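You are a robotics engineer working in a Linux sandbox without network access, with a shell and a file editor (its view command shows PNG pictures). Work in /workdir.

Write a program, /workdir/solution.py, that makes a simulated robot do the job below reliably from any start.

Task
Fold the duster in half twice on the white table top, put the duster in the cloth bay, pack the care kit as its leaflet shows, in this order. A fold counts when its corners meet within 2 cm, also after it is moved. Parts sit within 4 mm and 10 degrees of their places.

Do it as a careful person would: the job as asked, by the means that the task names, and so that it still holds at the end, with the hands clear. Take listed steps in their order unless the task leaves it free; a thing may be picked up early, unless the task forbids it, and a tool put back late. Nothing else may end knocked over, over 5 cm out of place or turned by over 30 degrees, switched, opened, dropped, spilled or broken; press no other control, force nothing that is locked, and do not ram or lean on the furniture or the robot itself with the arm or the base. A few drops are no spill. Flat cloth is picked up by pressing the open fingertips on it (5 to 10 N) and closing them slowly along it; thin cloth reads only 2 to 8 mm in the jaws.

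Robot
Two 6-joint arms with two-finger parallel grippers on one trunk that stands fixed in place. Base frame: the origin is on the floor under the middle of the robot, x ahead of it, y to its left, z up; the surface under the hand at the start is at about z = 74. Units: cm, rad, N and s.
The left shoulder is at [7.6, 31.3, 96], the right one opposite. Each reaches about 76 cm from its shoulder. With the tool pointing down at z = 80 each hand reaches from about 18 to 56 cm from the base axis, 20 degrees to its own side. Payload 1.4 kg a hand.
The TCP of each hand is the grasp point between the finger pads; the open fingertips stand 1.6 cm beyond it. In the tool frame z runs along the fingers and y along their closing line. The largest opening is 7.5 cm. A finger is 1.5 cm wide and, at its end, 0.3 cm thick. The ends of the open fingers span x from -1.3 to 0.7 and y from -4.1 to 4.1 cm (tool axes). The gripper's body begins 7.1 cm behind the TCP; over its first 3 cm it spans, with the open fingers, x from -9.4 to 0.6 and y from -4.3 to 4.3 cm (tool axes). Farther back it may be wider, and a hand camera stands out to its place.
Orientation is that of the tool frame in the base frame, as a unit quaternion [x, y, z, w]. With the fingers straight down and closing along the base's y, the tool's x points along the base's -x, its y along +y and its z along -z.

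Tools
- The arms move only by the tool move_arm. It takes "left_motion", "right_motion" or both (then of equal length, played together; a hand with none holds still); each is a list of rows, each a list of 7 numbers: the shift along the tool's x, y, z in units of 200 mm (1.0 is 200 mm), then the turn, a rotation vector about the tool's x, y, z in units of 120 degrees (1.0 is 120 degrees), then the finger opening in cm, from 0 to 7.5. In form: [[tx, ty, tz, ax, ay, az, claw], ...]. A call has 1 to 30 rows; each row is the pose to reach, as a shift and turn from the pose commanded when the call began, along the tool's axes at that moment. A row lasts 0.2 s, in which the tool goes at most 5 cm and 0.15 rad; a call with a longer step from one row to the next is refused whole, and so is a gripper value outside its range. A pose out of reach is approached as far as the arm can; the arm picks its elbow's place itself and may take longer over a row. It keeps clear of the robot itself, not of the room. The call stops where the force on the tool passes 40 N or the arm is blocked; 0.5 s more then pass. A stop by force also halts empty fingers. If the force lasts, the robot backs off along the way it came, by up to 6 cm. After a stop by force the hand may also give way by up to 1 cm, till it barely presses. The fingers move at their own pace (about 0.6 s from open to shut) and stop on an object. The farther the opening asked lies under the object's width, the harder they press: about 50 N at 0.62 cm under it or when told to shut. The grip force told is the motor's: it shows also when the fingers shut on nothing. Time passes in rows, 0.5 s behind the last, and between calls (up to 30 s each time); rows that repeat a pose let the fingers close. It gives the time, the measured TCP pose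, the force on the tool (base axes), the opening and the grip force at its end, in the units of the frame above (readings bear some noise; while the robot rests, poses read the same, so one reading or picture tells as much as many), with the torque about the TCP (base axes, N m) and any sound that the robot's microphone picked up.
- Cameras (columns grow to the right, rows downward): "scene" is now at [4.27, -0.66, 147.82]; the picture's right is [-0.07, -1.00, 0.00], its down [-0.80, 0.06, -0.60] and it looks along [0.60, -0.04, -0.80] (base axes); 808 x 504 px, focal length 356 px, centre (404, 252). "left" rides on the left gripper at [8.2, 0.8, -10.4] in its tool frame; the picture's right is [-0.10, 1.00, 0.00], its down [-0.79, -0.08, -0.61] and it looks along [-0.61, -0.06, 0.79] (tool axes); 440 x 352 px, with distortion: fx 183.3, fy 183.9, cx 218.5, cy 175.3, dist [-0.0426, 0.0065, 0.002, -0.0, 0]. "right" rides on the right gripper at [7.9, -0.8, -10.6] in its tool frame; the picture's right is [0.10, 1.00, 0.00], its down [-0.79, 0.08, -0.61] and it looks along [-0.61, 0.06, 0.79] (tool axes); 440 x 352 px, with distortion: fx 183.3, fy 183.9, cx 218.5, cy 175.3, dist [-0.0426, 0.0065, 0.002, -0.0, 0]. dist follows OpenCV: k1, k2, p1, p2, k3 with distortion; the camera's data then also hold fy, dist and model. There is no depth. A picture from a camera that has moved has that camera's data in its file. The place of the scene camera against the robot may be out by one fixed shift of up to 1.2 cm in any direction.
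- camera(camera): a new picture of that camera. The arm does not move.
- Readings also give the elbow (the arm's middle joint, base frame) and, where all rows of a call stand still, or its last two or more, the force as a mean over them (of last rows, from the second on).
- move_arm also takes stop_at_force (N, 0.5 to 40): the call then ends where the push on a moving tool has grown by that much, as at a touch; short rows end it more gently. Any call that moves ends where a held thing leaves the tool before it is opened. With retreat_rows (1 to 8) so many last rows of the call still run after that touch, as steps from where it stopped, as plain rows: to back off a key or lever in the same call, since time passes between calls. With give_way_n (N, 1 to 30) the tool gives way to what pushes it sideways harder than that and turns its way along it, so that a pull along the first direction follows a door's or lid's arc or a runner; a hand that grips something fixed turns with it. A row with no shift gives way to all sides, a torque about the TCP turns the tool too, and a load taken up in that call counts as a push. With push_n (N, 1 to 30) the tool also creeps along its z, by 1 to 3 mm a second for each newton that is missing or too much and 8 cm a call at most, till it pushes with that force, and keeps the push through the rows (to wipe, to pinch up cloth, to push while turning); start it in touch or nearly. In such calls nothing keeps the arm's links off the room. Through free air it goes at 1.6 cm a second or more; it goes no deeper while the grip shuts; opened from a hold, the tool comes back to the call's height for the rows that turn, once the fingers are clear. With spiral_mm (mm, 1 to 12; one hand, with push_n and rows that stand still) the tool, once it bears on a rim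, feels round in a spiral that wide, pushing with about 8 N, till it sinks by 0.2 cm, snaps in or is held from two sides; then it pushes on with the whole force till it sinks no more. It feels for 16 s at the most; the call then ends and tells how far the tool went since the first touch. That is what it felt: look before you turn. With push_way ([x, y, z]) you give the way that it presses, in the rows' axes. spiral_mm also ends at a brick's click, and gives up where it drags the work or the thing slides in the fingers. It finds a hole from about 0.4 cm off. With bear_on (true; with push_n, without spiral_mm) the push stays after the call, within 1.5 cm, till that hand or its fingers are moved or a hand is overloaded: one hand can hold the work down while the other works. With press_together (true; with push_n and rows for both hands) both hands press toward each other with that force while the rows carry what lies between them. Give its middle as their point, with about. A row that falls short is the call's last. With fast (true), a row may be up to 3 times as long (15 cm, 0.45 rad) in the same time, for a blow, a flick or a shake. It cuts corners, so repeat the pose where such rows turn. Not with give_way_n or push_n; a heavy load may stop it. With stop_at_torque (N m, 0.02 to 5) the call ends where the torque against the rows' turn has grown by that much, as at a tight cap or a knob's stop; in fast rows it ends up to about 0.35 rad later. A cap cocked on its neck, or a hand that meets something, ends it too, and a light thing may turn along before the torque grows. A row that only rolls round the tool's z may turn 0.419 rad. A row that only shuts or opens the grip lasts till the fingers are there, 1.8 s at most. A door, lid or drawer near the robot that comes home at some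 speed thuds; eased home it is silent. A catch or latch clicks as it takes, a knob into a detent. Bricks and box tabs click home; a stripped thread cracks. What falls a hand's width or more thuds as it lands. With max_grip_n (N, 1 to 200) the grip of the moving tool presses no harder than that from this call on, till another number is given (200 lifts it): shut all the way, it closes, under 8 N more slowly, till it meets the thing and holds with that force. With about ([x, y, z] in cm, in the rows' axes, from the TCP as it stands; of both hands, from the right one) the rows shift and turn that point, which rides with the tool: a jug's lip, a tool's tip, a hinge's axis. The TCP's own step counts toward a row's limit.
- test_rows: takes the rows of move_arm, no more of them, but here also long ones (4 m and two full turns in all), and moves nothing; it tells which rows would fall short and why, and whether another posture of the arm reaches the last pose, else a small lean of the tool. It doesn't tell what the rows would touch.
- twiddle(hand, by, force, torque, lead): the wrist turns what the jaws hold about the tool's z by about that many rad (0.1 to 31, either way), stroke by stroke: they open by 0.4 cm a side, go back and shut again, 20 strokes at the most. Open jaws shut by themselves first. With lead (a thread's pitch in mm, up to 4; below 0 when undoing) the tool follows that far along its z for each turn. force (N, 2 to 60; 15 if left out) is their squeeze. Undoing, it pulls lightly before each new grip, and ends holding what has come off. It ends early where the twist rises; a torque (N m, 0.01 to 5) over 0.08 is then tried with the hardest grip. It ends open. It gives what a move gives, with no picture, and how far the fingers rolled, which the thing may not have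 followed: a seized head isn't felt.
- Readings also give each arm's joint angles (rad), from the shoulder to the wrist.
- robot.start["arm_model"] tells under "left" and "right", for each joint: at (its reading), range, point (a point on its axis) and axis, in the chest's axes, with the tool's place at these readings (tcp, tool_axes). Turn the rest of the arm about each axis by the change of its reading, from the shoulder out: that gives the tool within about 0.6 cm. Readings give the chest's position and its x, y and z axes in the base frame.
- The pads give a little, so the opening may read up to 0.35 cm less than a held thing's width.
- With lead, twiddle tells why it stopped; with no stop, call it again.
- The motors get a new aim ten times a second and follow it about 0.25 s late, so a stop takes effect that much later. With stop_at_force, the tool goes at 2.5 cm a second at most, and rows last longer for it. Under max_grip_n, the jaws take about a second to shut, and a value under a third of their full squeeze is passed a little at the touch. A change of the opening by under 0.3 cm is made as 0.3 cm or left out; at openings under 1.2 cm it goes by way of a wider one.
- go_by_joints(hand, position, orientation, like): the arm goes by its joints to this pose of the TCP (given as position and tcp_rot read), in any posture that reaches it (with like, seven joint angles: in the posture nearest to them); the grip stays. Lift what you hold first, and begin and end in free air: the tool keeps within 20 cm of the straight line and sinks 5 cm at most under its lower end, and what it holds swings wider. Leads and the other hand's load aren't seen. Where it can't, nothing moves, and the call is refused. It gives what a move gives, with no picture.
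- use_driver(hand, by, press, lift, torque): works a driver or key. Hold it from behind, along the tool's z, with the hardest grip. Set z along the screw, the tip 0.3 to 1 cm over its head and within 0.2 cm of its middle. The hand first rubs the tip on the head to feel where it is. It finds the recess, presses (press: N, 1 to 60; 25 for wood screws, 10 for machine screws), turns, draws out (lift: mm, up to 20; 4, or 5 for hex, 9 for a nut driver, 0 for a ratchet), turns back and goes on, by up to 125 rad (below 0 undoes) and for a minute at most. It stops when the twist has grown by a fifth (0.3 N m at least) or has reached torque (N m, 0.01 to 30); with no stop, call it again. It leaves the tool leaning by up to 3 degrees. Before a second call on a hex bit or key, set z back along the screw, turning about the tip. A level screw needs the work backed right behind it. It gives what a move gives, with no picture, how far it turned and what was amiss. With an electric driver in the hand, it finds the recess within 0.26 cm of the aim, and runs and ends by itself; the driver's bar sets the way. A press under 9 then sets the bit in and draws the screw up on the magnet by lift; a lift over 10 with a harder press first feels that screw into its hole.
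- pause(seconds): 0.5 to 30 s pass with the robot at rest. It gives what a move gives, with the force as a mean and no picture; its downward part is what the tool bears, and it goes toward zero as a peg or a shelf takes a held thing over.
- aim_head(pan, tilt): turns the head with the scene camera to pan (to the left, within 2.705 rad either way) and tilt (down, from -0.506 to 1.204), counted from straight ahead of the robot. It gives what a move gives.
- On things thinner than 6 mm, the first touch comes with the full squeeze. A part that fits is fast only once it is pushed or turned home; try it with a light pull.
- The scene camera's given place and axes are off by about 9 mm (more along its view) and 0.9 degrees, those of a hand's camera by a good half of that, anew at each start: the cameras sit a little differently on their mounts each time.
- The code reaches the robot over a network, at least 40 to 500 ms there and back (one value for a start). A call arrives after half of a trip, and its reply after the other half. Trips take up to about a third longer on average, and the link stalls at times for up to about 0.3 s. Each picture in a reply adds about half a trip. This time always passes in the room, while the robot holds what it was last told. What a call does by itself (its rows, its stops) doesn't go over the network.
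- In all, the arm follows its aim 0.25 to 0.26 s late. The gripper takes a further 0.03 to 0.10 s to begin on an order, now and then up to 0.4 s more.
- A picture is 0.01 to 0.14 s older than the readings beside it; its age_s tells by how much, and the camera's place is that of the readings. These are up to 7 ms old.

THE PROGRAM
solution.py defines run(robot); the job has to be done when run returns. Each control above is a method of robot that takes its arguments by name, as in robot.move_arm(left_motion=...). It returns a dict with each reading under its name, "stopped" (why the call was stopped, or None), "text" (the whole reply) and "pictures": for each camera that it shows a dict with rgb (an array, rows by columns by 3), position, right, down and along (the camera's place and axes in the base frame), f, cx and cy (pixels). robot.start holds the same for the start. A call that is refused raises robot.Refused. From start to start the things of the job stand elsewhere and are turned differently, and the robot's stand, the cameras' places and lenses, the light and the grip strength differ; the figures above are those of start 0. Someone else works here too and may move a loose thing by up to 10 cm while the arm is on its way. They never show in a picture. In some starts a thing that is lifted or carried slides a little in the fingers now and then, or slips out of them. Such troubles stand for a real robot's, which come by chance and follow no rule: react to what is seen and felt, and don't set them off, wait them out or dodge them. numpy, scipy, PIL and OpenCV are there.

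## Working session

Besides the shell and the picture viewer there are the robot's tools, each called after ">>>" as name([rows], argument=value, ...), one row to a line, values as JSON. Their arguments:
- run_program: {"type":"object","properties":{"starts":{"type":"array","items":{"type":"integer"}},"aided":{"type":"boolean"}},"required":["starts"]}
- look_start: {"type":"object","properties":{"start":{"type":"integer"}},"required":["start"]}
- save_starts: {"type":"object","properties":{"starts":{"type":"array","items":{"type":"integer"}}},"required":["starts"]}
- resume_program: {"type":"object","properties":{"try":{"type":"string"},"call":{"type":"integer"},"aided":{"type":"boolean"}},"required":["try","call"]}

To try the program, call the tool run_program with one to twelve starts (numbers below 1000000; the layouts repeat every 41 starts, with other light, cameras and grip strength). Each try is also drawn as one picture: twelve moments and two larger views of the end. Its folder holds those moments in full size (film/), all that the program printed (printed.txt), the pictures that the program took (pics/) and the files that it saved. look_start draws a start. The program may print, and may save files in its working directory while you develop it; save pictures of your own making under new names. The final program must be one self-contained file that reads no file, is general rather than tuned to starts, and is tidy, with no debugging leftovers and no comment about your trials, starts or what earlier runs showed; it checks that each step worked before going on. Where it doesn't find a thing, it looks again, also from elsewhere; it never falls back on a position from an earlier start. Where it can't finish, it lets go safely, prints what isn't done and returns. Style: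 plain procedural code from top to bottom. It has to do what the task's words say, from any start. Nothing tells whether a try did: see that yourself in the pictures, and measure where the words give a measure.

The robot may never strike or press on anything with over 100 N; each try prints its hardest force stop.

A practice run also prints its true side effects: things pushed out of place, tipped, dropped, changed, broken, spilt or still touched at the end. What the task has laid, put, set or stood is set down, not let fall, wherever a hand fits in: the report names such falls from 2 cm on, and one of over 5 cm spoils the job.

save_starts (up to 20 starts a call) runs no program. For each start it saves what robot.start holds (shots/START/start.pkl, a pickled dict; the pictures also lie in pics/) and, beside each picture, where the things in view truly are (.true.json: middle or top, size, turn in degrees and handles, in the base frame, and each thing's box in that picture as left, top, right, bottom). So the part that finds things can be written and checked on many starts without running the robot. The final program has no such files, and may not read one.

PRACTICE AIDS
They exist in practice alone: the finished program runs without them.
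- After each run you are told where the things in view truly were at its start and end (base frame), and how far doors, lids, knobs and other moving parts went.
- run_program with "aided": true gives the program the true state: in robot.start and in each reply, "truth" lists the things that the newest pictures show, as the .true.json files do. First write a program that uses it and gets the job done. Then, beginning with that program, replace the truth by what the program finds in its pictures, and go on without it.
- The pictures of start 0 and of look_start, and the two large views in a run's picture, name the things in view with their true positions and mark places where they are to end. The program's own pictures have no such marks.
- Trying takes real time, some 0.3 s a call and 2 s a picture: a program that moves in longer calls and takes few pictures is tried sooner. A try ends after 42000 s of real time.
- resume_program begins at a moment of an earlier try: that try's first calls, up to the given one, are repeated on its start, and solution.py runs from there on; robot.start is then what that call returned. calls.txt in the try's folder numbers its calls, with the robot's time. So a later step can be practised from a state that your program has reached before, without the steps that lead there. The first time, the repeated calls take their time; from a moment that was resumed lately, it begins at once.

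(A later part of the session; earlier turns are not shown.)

View /tmp/m.png

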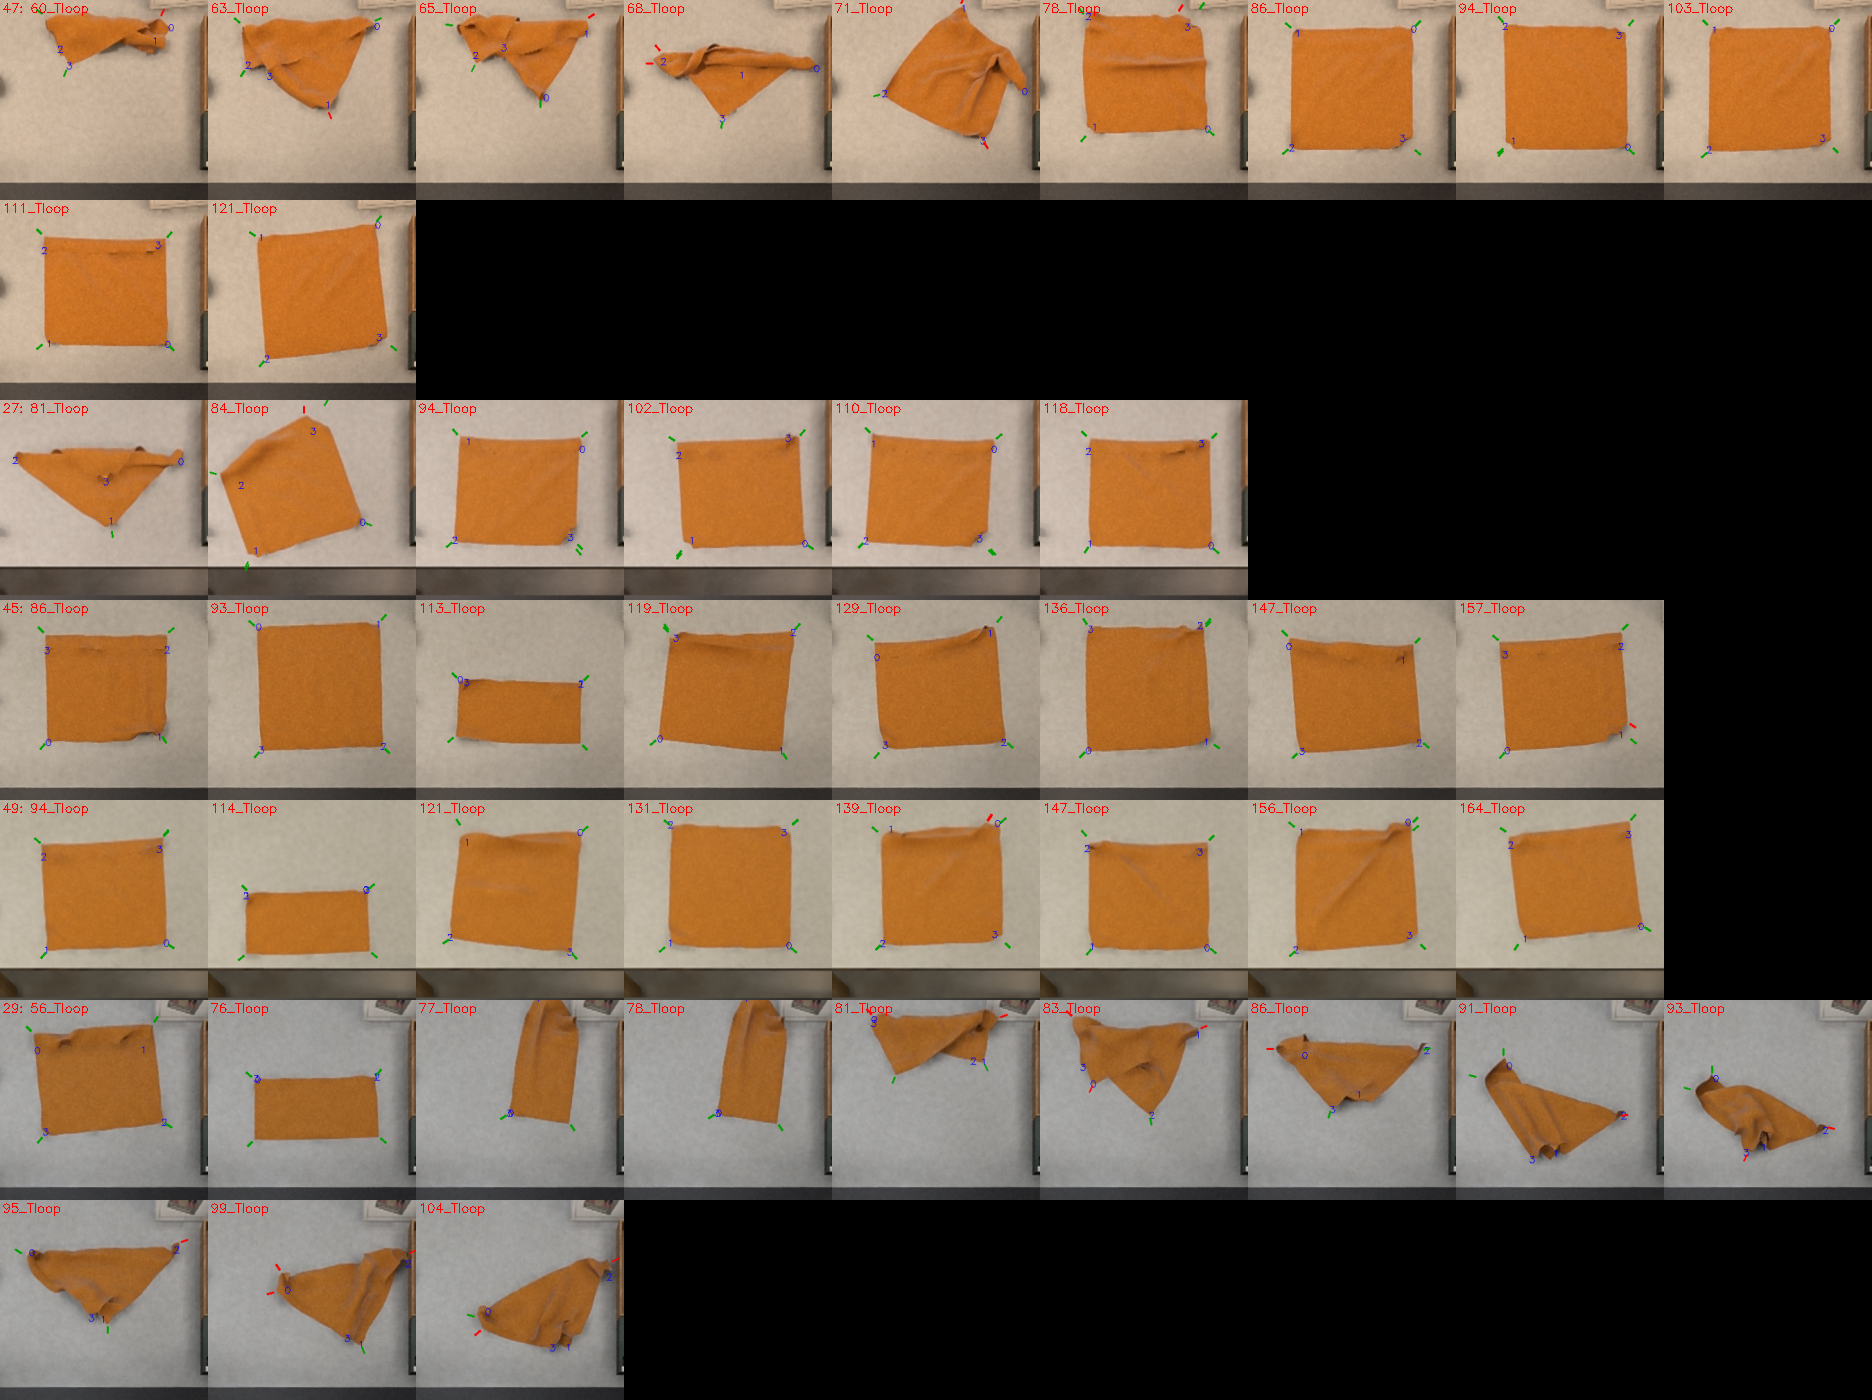

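```bash
cd /workdir/dev; wc -l a_core.py b_cal.py c_see.py d_parts.py e_cloth.py f_run.py l2.py; cat f_run.py; cat l2.py
```

```text
   406 a_core.py
   155 b_cal.py
   304 c_see.py
   726 d_parts.py
  1041 e_cloth.py
   108 f_run.py
    25 l2.py
  2765 total


# ---------------------------------------------------------------- the job

CLOTH_STEPS = 120


def start_again(outline):
    """Forgets the folds that have gone wrong, and notes a place where the duster has a free corner."""
    middle, angle, length, width = rectangle_of(outline)
    print("REJECTED", S["folds"], dists())  # DEV
    if S["folds"] == 1:
        S["trailing"] = middle + left_of(heading(angle)) * width / 2 - heading(angle) * length / 2
    else:
        S["trailing"] = open_corner(outline)["tip"]
    was_strip = S["folds"] == 1 and abs(angle) > 1.1 and length > 27 and width < 18
    S.update(folds=0, chance=0.0)
    if was_strip:
        unfold(outline)


def work_on_duster(outline, losses):
    """Makes the next step with the duster as it lies. Tells whether it lies folded in the bay."""
    folds, (middle, angle, _, _) = S["folds"] * (losses < 4 and not S["askew"]), rectangle_of(outline)
    if folds == 3 and is_in_bay(outline) and is_square(outline) and layers_meet({"right": open_corner(outline)}, 1.75):
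        return True
    if folds == 2 and is_square(outline):
        (stow if is_beside_bay(outline) else slide_to_bay)(outline)
    elif folds == 1 and is_strip(outline):
        (turn_strip if abs(angle) > 0.2 or middle[0] < 47 else second_fold)(outline)
    elif S["folds"]:
        start_again(outline)
    else:
        S["chance"] = min(S["chance"] + 0.5, 5.0)
        spread_more(outline, S["chance"] + 4 * losses)
    return False


def fold_and_stow():
    """Works on the duster, looking at it before each step, till it lies folded in the bay."""
    S.update({"folds": 0, "askew": False, "chance": 0.0, "last step": "", "trailing": S["zone"]})
    losses = 0
    for _ in range(CLOTH_STEPS):
        try:
            withdraw()
            outline = see_cloth("loop")
            note_duster(outline)
            each_round(outline)  # DEV
            if work_on_duster(outline, losses):
                S["duster"] = None
                return
            losses = 0
        except LostHold:
            lost()  # DEV
            lay_aside()
            losses += 1
    raise Failed("the duster does not lie folded in the cloth bay")


def get_ready():
    """Finds everything and makes room for the work."""
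    survey_things(calibrate())
    S["caddy's first y"] = S["caddy"][0][1]
    choose_zone()
    park(*SIDE)
    note_duster(see_cloth())
    bring_pockets_in_reach()
    read_labels()
    park(*SIDE)


def put_caddy_back():
    slide_caddy_sideways(S["caddy's first y"])


def free_hands():
    """After a step that could not be finished: lowers what a hand still holds till it rests, lets go and withdraws."""
    note(S["robot"].pause(seconds=0.5))
    resync(*SIDE)
    for hand in SIDE:
        if is_loaded(hand):
            lower_load(hand)
    park(*SIDE)


def attempt(what, step, *arguments):
    """Makes a step of the job. If it fails, frees the hands and says so. Tells whether it is done."""
    try:
        step(*arguments)
        return True
    except (Failed, S["robot"].Refused) as reason:
        print(f"Not done: {what} ({reason}).")
        free_hands()
        return False


def run(robot):
    begin(robot)
    if not attempt("the whole job", get_ready):
        return
    attempt("making room for the duster", clear_zone)
    attempt("folding the duster and putting it in the cloth bay", fold_and_stow)
    for name in 2 * list(PARTS):
        if name not in S["packed"]:
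            attempt(f"packing the part '{name}'", pack, name)
    attempt("putting the caddy back", put_caddy_back)
    park(*SIDE)
    print("In the cloth bay:", "the folded duster." if S["duster"] is None else "nothing.", "Packed:", ", ".join(S["packed"]))

def lost():
    import traceback, sys
    print('LOST', gap('left'), gap('right'), [f.name for f in traceback.extract_tb(sys.exc_info()[2])][1:])

def each_round(outline):
    pickle.dump((outline, tr(), gauge()), open('o%03d.pkl' % _N[0], 'wb'))
    _, angle, _, _ = rectangle_of(outline)
    if S['last']['time'] > S.setdefault('limit', S['last']['time'] + LIMIT) + 300 * (S['folds'] > 0 and not S['askew']): raise Failed('time')
    if S['folds'] == 1 and abs(angle) <= 0.2: print('TURNED', strip_err(heading(angle + math.pi / 2))); mark('turned%d' % _N[0])
    if S['folds'] == 2: mark('packet%d' % _N[0]); print('PACKET')
    if S['folds'] == 3: mark('bay%d' % _N[0]); q = in_caddy_frame(outline) - [BAY_X, 0]; print('INBAY', is_in_bay(outline), q.min(0), q.max(0))

def checked(hand, view, corners, seen, tips):
    S['far'] = corners
    if S['folds'] == 1: S.pop('layers', None)
    sample_view(view, 'chk%d%s' % (S['folds'], hand), heading(S.get('open corner', 0) - math.pi / 4))
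    print('MEASURE', S['folds'], hand, seen and '%.1f %.1f' % (max(norm(a - b) for a in tips for b in tips), norm(tips[0] - corners[hand]['tip'])))

def oracle(meet):
    if S['folds'] == 1: print('FOLDED', strip_err(heading(0)), meet)
    print('VERDICT', S['folds'], meet, dists())
    return meet

LIMIT = 1150
```

```bash
cd /workdir/dev; sed -n 1,420p e_cloth.py
```

```text
# ---------------------------------------------------------------- seeing the duster

CLOTH = 28.8
CLOTH_Z = TABLE_Z + 0.15
SPACING = 0.25


def cloth_mask(view, pale=False):
    """Which pixels show the orange duster. Seen at a flat angle it is pale; against the caddy's card it must not be."""
    view = leaving_out(view, [placed(PARTS[name]["edges"][0], pose) for name, pose in S["parts"].items()])
    caddy = np.vstack([placed(CADDY["edges"][0] * [1, 1, up], S["caddy"]) for up in (0, 1)])
    off_caddy = leaving_out(view, [caddy])["free"] > 0
    red, yellow, _ = np.moveaxis(cv2.GaussianBlur(view["tones"], (0, 0), 0.6), -1, 0)
    core = (red > 0.26) & (red < 0.72) & (yellow > np.where(off_caddy, 0.3 if pale else 0.52, 0.6))
    core = cv2.dilate(cv2.morphologyEx(np.uint8(core), cv2.MORPH_OPEN, np.ones((2, 2))), np.ones((5, 5)))
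    return core * (red + yellow > np.where(off_caddy, 0.45 if pale else 0.55, 0.9)) * view["free"]


def cloth_outline(view):
    """The duster's outline on the table, anticlockwise in even steps; or None."""
    x, y = (middle + np.arange(-half, half, 0.125) for middle, half in zip(S["table"], TABLE_HALF + 2))
    places = np.stack(np.broadcast_arrays(x, y[:, None], CLOTH_Z), -1)
    covered = sample(np.float32(cloth_mask(view)), project(view, places), 0)
    contours = cv2.findContours(np.uint8(cv2.GaussianBlur(covered, (0, 0), 1.0) > 0.45), cv2.RETR_EXTERNAL,
                                cv2.CHAIN_APPROX_NONE)[0]
    largest = max(contours, key=cv2.contourArea, default=None)
    if largest is None or cv2.contourArea(largest) < 12 * 64:
        return None
    points = places[largest[:, 0, 1], largest[:, 0, 0], :2]
    points = points if cv2.contourArea(largest, oriented=True) > 0 else points[::-1]
    points = sum(np.roll(points, shift, 0) for shift in (-1, 0, 1)) / 3
    way = np.append(0, np.cumsum(np.linalg.norm(np.diff(points, axis=0), axis=1)))
    return np.stack([np.interp(np.arange(0, way[-1], SPACING), way, column) for column in points.T], 1)


def area_of(outline):
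    return cv2.contourArea(np.float32(outline))


def see_cloth(tag=""):
    """The duster's outline from the head; if it does not show there, from the hands that are free."""
    view = look("scene")
    outline = cloth_outline(view)
    top(tag, view, outline)  # DEV
    for hand in SIDE:
        if outline is None and not any(map(has_cloth, SIDE)):
            views = overviews(at(S["zone"] + [8, 20 * SIDE[hand]], TABLE_Z), hand)
            outlines = [cloth_outline(view) for view in views]
            outline = max((one for one in outlines if one is not None), key=area_of, default=None)
    if outline is None:
        raise Failed("the duster is not to be found")
    return outline


def line_of(points):
    """The line through these points: a point on it, its direction, and their mean distance from it."""
    _, sizes, axes = np.linalg.svd(points - points.mean(0), full_matrices=False)
    return points.mean(0), axes[0] * np.sign(axes[0] @ (points[-1] - points[0])), sizes[1] / math.sqrt(len(points))


def leg_of(outline, corner, way, first, last):
    """The outline between two distances from a corner, anticlockwise (way 1) or clockwise."""
    return outline[(corner["index"] + int(way) * np.arange(round(first / SPACING), round(last / SPACING))) % len(outline)]


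def corner_at(outline, index, first, last):
    """The corner at this point of the outline, judged by its legs between two distances from there: its tip, the way
    into the cloth, and a flaw below 1 if it is square. Legs that begin farther off pass over a dog-ear."""
    corner = {"index": index, "tip": outline[index], "legs": last}
    (a, along_a, rough_a), (b, along_b, rough_b) = (line_of(leg_of(outline, corner, way, first, last)) for way in (1, -1))
    angle = wrap(angle_of(along_b) - angle_of(along_a))
    corner["inward"] = heading(angle_of(along_a) + angle % (2 * math.pi) / 2)
    if not 0.6 < angle < 2.5:
        return dict(corner, flaw=9.0)
    crossing = a + along_a * np.linalg.solve(np.column_stack([along_a, -along_b]), b - a)[0]
    blunt = max(0.0, norm(crossing - corner["tip"]) - first + 0.55)
    flaw = norm([(angle - math.pi / 2) / 0.5, max(rough_a, rough_b) / 0.25, blunt / 0.9, 0.6 * (first > 1)])
    tip = corner["tip"] + (crossing - corner["tip"]) * (flaw < 1) * (1.0 if first > 1 else 0.5)
    return dict(corner, tip=tip, flaw=flaw, ear=math.sqrt(2) * np.linalg.norm(outline - tip, axis=1).min())


def corners_of(outline):
    """The corners at all points where the outline sticks out."""
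    ahead, behind = np.roll(outline, -8, 0) - outline, outline - np.roll(outline, 8, 0)
    bend = np.arctan2(behind[:, 0] * ahead[:, 1] - behind[:, 1] * ahead[:, 0], (ahead * behind).sum(1))
    sharpest = np.max([np.roll(bend, shift) for shift in range(-7, 8)], 0)
    legs = [(0.75, 4.75), (2.75, 7.0)] + [(5.5, 11.0)] * (openness(outline) > 0.76)
    return [min((corner_at(outline, i, *leg) for leg in legs), key=lambda corner: corner["flaw"])
            for i in np.nonzero((bend == sharpest) & (bend > 0.6))[0]]


def corner_in(view, corner, reach, z=CLOTH_Z):
    """Fits a right angle to the duster in a close picture, within reach of this corner. Gives it, or None."""
    legs = corner.get("legs", 4.75)
    steps = np.arange(-reach - legs - 1.5, reach + legs + 1.5, 0.1)
    pixels = project(view, np.stack(np.broadcast_arrays(corner["tip"][0] + steps, corner["tip"][1] + steps[:, None], z), -1))
    free = sample(view["free"], pixels, 0)
    inside = cv2.GaussianBlur((2 * sample(np.float32(cloth_mask(view, True)), pixels, 0) - 1) * free, (0, 0), 2.0)
    shifts, best = grid((-reach, -reach), (reach, reach), 0.1), (0.55, None)
    lengths, depths = np.repeat(np.linspace(0.18, 0.95, 13) * legs, 6), np.tile(np.linspace(-0.75, 0.75, 6), 13)
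    for turn in np.linspace(-8, 8, 13) / legs ** 2:
        a, b = (heading(angle_of(corner["inward"]) + turn + side * math.pi / 4) for side in (1, -1))
        probes = np.vstack([np.outer(lengths, a) + np.outer(depths, b), np.outer(lengths, b) + np.outer(depths, a)])
        scores = (sample(inside, (shifts[:, None] + probes - steps[0]) / 0.1) * np.tile(np.sign(depths), 2)).mean(1)
        scores -= 0.02 * np.linalg.norm(shifts, axis=1) + 0.05 * abs(turn)
        if scores.max() > best[0]:
            shift = shifts[scores.argmax()]
            blunt = sample(inside, (shift + np.array([[1.1, 1.1], [1.7, 0.5], [0.5, 1.7]]) @ [a, b] - steps[0]) / 0.1).mean() < 0
            best = (scores.max(), dict(corner, tip=corner["tip"] + shift, inward=unit(a + b), blunt=blunt, fit=scores.max()))
    found = best[1] or corner  # DEV
    keep(view, view["name"] + "_corner", [at(found["tip"] + 3 * k * heading(angle_of(found["inward"]) + s * math.pi / 4), z) for k in (0, 1) for s in (1, -1)])  # DEV
    print("corner", view["name"], "%.2f" % best[0], corner["tip"], found["tip"] - corner["tip"], "%.2f" % wrap(angle_of(found["inward"]) - angle_of(corner["inward"])), near_corner(found["tip"]), "BLUNT" * int(found.get("blunt", 0)))  # DEV
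    return best[1]


def rectangle_of(outline):
    """The rectangle round an outline: its middle, its long side's heading (ahead or to the right), length and width."""
    middle, sizes, angle = cv2.minAreaRect(np.float32(outline))
    angle = wrap(math.radians(angle + 90 * (sizes[1] > sizes[0])) + math.pi / 4, math.pi) - math.pi / 4
    return np.array(middle), angle, max(sizes), min(sizes)


def openness(outline):
    return area_of(outline) / CLOTH ** 2


# ---------------------------------------------------------------- holding the duster

# A scoop has one fingertip on the table this far outside an edge, and the other on the cloth this far inside it.
OUTSIDE, DEEP = 1.2, 4.0
# The hands scoop an edge this far in from its corners, and pinch a corner this far from its tip.
INSET, OFF_TIP = 1.5, 2.7
# Held by a hem, the duster hangs this long.
HANGS = 25.8
# One layer reads less than this between the fingers when it is pinched from above, and when it is scooped.
TOP_LAYER, ONE_LAYER = 0.225, 0.26
# Laying an end down, the fingers trail by this angle and stop this far short of its place.
TRAIL, HELD = 0.65, 2.3
# The hands keep an edge taut by drawing this much apart.
TAUT = 0.6


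class LostHold(Exception):
    """The duster is not in the fingers as it should be."""


def has_cloth(hand):
    return S["grip"][hand] < 0.5 and gap(hand) > max(0.07, S["grip"][hand] + 0.03)


def tip_of(hand):
    return placed(TIP, S["pose"][hand])


def between_hands():
    return (tip_of("left") - tip_of("right"))[:2]


def holding(hand, spot, height, R, towards=None):
    """The pose with the fingertips at this height over spot, leaning outwards as far as the reach needs."""
    tip = at(spot, S["felt table"][hand] + height)
    axis = at(left_of(heading(bearing(hand, spot)) if towards is None else towards), 0)
    for lean in np.arange(0, 1.2, 0.025):
        leant = rot(-lean * axis) @ R
        if margin(hand, tip - leant @ TIP, leant, slice(1, 4)) > 0.1:
            break
    return tip - leant @ TIP, leant


def pitch_for(span):
    """How far two hands that face each other lean apart, with their fingertips this far from each other."""
    return max(0.22, 1.12 - 0.045 * span)


def facing(end, ahead, span, stations):
    """The ways of both hands, facing each other across a line that runs ahead to end, through stations: how far
    short of that end, how high, and how much the fingers trail."""
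    along = left_of(ahead)
    return {hand: [holding(hand, end + side * span / 2 * along - short * ahead, height,
                           rot(at(along * sum(trail), 0)) @ tool(angle_of(-side * along), pitch_for(span)), ahead)
                   for short, height, *trail in stations] for hand, side in SIDE.items()}


def abreast(stations, span):
    """The same over the zone, through stations (how far from its near end, how high)."""
    return facing(S["zone"], heading(0), span, [(-x, height) for x, height in stations])


def in_caddy_frame(spots):
    return (spots - S["caddy"][0][:2]) @ S["caddy"][1][:2, :2]


def level_at(spot):
    """How high over the table the duster rests at this spot."""
    x, y = in_caddy_frame(spot)
    if abs(x) > CADDY_HALF[0] or abs(y) > CADDY_HALF[1]:
        return 0.0
    return FLOOR_Z if x > BAY_X - BAY_HALF else FOAM_Z


def cloth_obstacles():
    """What a hand has to keep off when it reaches for the duster, which may lie on the caddy or in its bay."""
    things = obstacles(("duster", "caddy", "bay"))
    pieces = [(-11, 0, 6.35, 11, FOAM_Z - 0.6)] + [(BAY_X + 10.8 * x, 10.8 * y, 0.5 + 10.5 * abs(y), 0.5 + 10.5 * abs(x), RIM_Z)
                                                   for x, y in ((1, 0), (-1, 0), (0, 1), (0, -1))]
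    for k, (x, y, half_x, half_y, height) in enumerate(pieces):
        things[k] = (chain(S["caddy"], (np.array([x, y, 0]), np.eye(3))), np.array([half_x, half_y, height]), False)
    return things


def pinching(hand, spot, yaws, pitch):
    """The first pose with both fingertips on spot, closing across one of yaws and clear of everything; or None."""
    things = cloth_obstacles()
    for yaw in yaws:
        for lean in sorted(pitch + np.arange(-0.7, 0.6, 0.1), key=lambda lean: abs(lean - pitch - 0.01)):
            R = tool(yaw, lean)
            pose = (at(spot, TABLE_Z + level_at(spot) + 0.7 * abs(math.sin(lean))) - R @ TIP, R)
            if -0.55 < lean < 0.75 and min(margin(hand, *raised(pose, up)) for up in (0, 5)) > 0.08 and \
                    clearance(placed(hand_points(5.5), raised(pose, 0.3)), things) > 0.6 and has_room(hand, pose):
                return pose
    return None


def hold_at(hand, spot, yaws, pitch, opening=DEEP + OUTSIDE, corner=None, still=(0, 0)):
    """A plan for a pinch, or None if the hand cannot get there. The hand's camera will aim it by the corner. The
    finger on the side that still points to keeps its place while they close."""
    pose = pinching(hand, spot, yaws, pitch)
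    return pose and {"pose": pose, "spot": spot, "yaws": np.array(yaws), "pitch": pitch, "opening": opening,
                     "corner": corner, "still": np.array(still)}


def corner_hold(hand, corner, way, pitch, inset, depth, outside=OUTSIDE):
    """The plan for pinching the edge that leaves a corner anticlockwise (way 1) or clockwise: inset along that edge,
    with one fingertip at this depth inside it and the other one outside."""
    along, inward = (heading(angle_of(corner["inward"]) + side * way * math.pi / 4) for side in (-1, 1))
    return hold_at(hand, corner["tip"] + along * inset + inward * (depth - outside) / 2,
                   angle_of(along) + np.array([0, 0.25, -0.25]), pitch, depth + outside, corner, inward * (outside > 0))


def fit_together(holds):
    """Whether both hands can take their holds, and the poses a little higher, without meeting each other."""
    if not all(holds.values()):
        return False
    poses = {hand: holds[hand]["pose"] for hand in SIDE}
    clouds = [placed(hand_points(5.5), pose) for pose in poses.values()]
    nearer = 0.5 * unit(poses["right"][0] - poses["left"][0]) - [0, 1.2, 0]
    places = {hand: [poses[hand][0] + nearer * side * inward + UP * up
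                     for inward, up in ((-6, 14), (1, 14), (1, 9), (1, 5), (1, 0.5))] for hand, side in SIDE.items()}
    ways = {hand: [(p, reachable_pose(hand, p, wrist_angles(hand, *poses[hand]))) for p in places[hand]] for hand in SIDE}
    return cKDTree(clouds[0]).query(clouds[1])[0].min() > 2.5 and accepted(ways)


def approach(goals):
    """Takes the empty hands over everything to these poses; one after the other if they meet on the way."""
    ways = {hand: way_over(hand, goal) for hand, goal in goals.items()}
    if not travel({hand: way[:1] * (max(map(len, ways.values())) - len(way)) + way for hand, way in ways.items()}):
        withdraw([hand for hand in SIDE if not has_cloth(hand)])
        if not all(go_over(hand, goal) for hand, goal in sorted(goals.items(), key=lambda pair: -pair[1][0][0])):
            raise LostHold


def press(frames, force, **options):
    """Runs the rows with the fingertips pressed on what lies under them."""
    down = np.mean([R.T @ -UP for _, R, _ in frames[0].values()], 0)
    return play(frames, push_n=force, push_way=[float(v) for v in unit(down)], **options)


def give_of(hand, pose):
    """How far a pressed arm gives: outwards, and along its fingers."""
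    return 0.018 * (pose[0] - BASE[hand])[:2] + 1.3 * pose[1][:2, 2]


def bear_evenly(poses, force):
    """Presses the open fingertips down at these poses and rolls the hands till both tips bear alike."""
    shifts = {hand: -give_of(hand, pose) for hand, pose in poses.items()}
    turns = {hand: at(0.025 * left_of(heading(bearing(hand, p))), 0) for hand, (p, R) in poses.items()}
    gains, levers = {hand: 0.02 for hand in poses}, {hand: 0.0 for hand in poses}
    for rows in (7, 3, 3, 3, 3, 3):
        press([{hand: (S["aim"][hand][0] + at(shifts[hand] * share, -0.04 * (k + 1)),
                       rot(turns[hand] * share) @ S["aim"][hand][1], S["grip"][hand]) for hand in poses}
               for k, share in enumerate(np.linspace(0, 1, rows) if rows > 3 else np.ones(rows))], force)
        bearing_well = []
        for hand, pose in poses.items():
            axis = unit(np.cross(pose[1][:, 1], UP))
            twist, load = axis @ S["last"][hand + "_wrist_torque"], S["last"][hand + "_ft_force"][2]
            lever = np.clip(100 * twist / max(load, 3.0) / (S["grip"][hand] / 2), -1, 1)
            gains[hand] *= 0.55 if lever * levers[hand] < -0.1 else 1.0
            shifts[hand], turns[hand] = 0.5 * (placed(TIP, pose) - tip_of(hand))[:2], gains[hand] * lever * axis
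            levers[hand] = lever
            bearing_well.append(abs(lever) < 0.45 and load > 0.7 * force)
            print("   bear", hand, "%.2f" % lever, load, -2 * shifts[hand])  # DEV
        if all(bearing_well):
            break
    for hand, pose in poses.items():
        S["felt table"][hand] = TABLE_Z + np.clip((tip_of(hand) - placed(TIP, pose))[2] - 0.1, -0.7, 0.7)


def pinch(holds, force, lead):
    """Pinches up the cloth as planned and lifts it a little. A fingertip sticks on the table, so the soft arms can be
    told to go inwards by lead beforehand, and to lean that way."""
    poses, openings = ({hand: hold[key] for hand, hold in holds.items()} for key in ("pose", "opening"))
    if not play(rows_through([{hand: (*raised(pose, up), openings[hand]) for hand, pose in poses.items()}
                              for up in (3.0, 1.2, 0.8)], 3.0)):
        raise LostHold
    behind = {hand: np.clip(S["aim"][hand][0] - S["pose"][hand][0], -0.8, 0.8) for hand in poses}
    play([{hand: (p + behind[hand] * [1, 1, 0.5] + UP * 0.5, R, openings[hand]) for hand, (p, R) in poses.items()}] * 2)
    bear_evenly(poses, force)
    down = {hand: tip_of(hand) - placed(TIP, pose) for hand, pose in poses.items()}  # DEV
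    for _ in range(3):
        openings = {hand: min(openings[hand], gap(hand)) * (gap(hand) > 0.5) for hand in poses}
        shares = [0, 0] * (lead > 0) + [*np.linspace(0, 1, round(max(openings.values()) / 0.4) + 1), 1]
        if press([{hand: (S["aim"][hand][0] + at(holds[hand]["still"] * (lead + share * opening / 2), -0.04 * (k + 1)),
                          rot(at(0.01 * lead * left_of(holds[hand]["still"]), 0)) @ S["aim"][hand][1],
                          float(opening * (1 - share))) for hand, opening in openings.items()}
                  for k, share in enumerate(shares)], force):
            break
        lead = 0.0
    S["grip"].update({hand: 0.0 for hand in poses})
    got = {hand: tip_of(hand) - placed(TIP, pose) for hand, pose in poses.items()}  # DEV
    play(rows_through([{hand: (*raised(S["aim"][hand], 4.0), 0.0) for hand in poses}] * 2, 2.0))
    resync(*poses)
    if max(map(gap, poses)) > 0.5:
        set_grip(poses, [0.0] * 4)
    picture(list(poses)[0])  # DEV
    for hand in poses: print("   pinch", hand, placed(TIP, poses[hand])[:2], "open %.1f" % holds[hand]["opening"], "down", down[hand], "got", got[hand], "gap", gap(hand), near_corner3(tip_of(hand)))  # DEV


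def aimed(hand, hold, layers, reach=2.5):
    """The same plan after a look with the hand's camera; None if the duster is no longer there, or its corner is
    not found where several layers are to be taken."""
    view, corner, spot = look(hand), hold["corner"], hold["spot"]
    z = CLOTH_Z + 0.1 * (layers - 1) + level_at(spot)
    seen = corner and corner_in(view, corner, reach, z)
    if seen is None:
        pixels = project(view, np.column_stack([grid(spot - 3.5, spot + 3.5, 0.5), np.full(225, z)]))
        covered = sample(np.float32(cloth_mask(view, True)), pixels, 0).sum()
        return hold if covered >= 0.15 * sample(view["free"], pixels, 0).sum() and layers == 1 else None
    turn = wrap(angle_of(seen["inward"]) - angle_of(corner["inward"]))
    R = rot([0, 0, turn])[:2, :2]
    return hold_at(hand, seen["tip"] + R @ (spot - corner["tip"]), hold["yaws"] + turn, hold["pitch"], hold["opening"],
                   seen, R @ hold["still"]) or (hold if layers == 1 else None)


def hovering(hold):
    """The pose over a hold from which the hand's camera also sees its corner."""
    p, R = hold["pose"]
    to_corner = hold["corner"]["tip"] - hold["spot"] if hold["corner"] else np.zeros(2)
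    return p + at(unit(to_corner) * max(0.3 * norm(to_corner), norm(to_corner) - 2.5), 5.0), R


def next_try(hold, layers, too_thick):
    """The plan after a pinch that got nothing: it reaches farther in; or that got too much: it moves along the edge."""
    if too_thick:
        return dict(hold, opening=hold["opening"] - 0.5, spot=hold["spot"] + 2 * heading(hold["yaws"][0]))
    more, steady = (0.8, 0.5) if layers == 1 else (0.1 * layers, 1.0)
    return dict(hold, opening=min(OPEN, hold["opening"] + more), spot=hold["spot"] + more / 2 * hold["still"],
                still=steady * hold["still"])


def take_up(holds, force=6, layers=1):
    """The hands go to their holds and pinch up the duster, trying again where they get nothing, or more than the top
    layer that they were meant to take. Gives the holds taken."""
    S["grip"].update({hand: hold["opening"] for hand, hold in holds.items()})
    approach({hand: hovering(hold) for hand, hold in holds.items()})
    hands = list(holds)
    for tries in range(3 + 2 * (layers > 1)):
        holds = dict(holds, **{hand: aimed(hand, holds[hand], layers) for hand in hands})
        if not all(holds.values()):
            break
        pinch({hand: holds[hand] for hand in hands}, force, 1.6 * (layers == 2))
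        too_thick = [hand for hand in hands if tries < 2 and holds[hand]["corner"] and not holds[hand]["still"].any()
                     and gap(hand) > TOP_LAYER]
        if too_thick:
            print("   too thick", too_thick)  # DEV
            travel({hand: [raised(S["aim"][hand], -1.8)] for hand in too_thick}, 1.0)
            let_go(*too_thick, wide=4.0)
        hands = [hand for hand in holds if not has_cloth(hand) or gap(hand) < 0.12 * (layers > 1)]
        if not hands:
            return holds
        holds.update({hand: next_try(holds[hand], layers, hand in too_thick) for hand in hands})
        play([{hand: (*hovering(holds[hand]), holds[hand]["opening"]) for hand in hands}] * 3)
    raise LostHold


def carry_cloth(ways, step=3.0):
    """Takes the hands that hold the duster along their ways. After a stop they go on if they still hold it."""
    frames = rows_through(frames_along(ways, step))
    for _ in range(4):
        if play(frames) or not all(map(has_cloth, ways)):
            break
        nearest = np.argmin([sum(norm(frame[hand][0] - S["pose"][hand][0]) for hand in ways) for frame in frames])
        frames = frames[min(nearest + 2, len(frames) - 1):]
    if not all(has_cloth(hand) and norm(way[-1][0] - S["pose"][hand][0]) < 8 for hand, way in ways.items()):
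        raise LostHold


def let_go(*hands, wide=3.0):
    """Opens the fingers close over the table and lifts them off the cloth."""
    play([{hand: (*raised(S["aim"][hand], 0.05 * k), wide * min(k, 5) / 5) for hand in hands} for k in range(1, 7)])
    travel({hand: [raised(S["aim"][hand], 7.0)] for hand in hands}, step=2.5)


def withdraw(hands=tuple(SIDE)):
    """Takes the hands up and apart, then out of the head's view."""
    ways = {}
    for hand in hands:
        p, R = S["aim"][hand]
        if abs(p[1]) < 40:
            away = p + [max(0.0, 28 - p[0]), 8 * SIDE[hand], 7 * (p[2] < 92)]
            ways[hand] = [(away, wrist_pose(hand, away, wrist_angles(hand, p, R)))]
    if ways:
        travel(ways)
    park(*hands)


def trailing_way(hand):
    """A way that lifts the duster off the table and draws it across the zone, so that its farthest corner trails."""
    side, here = SIDE[hand], tip_of(hand)[:2]
```

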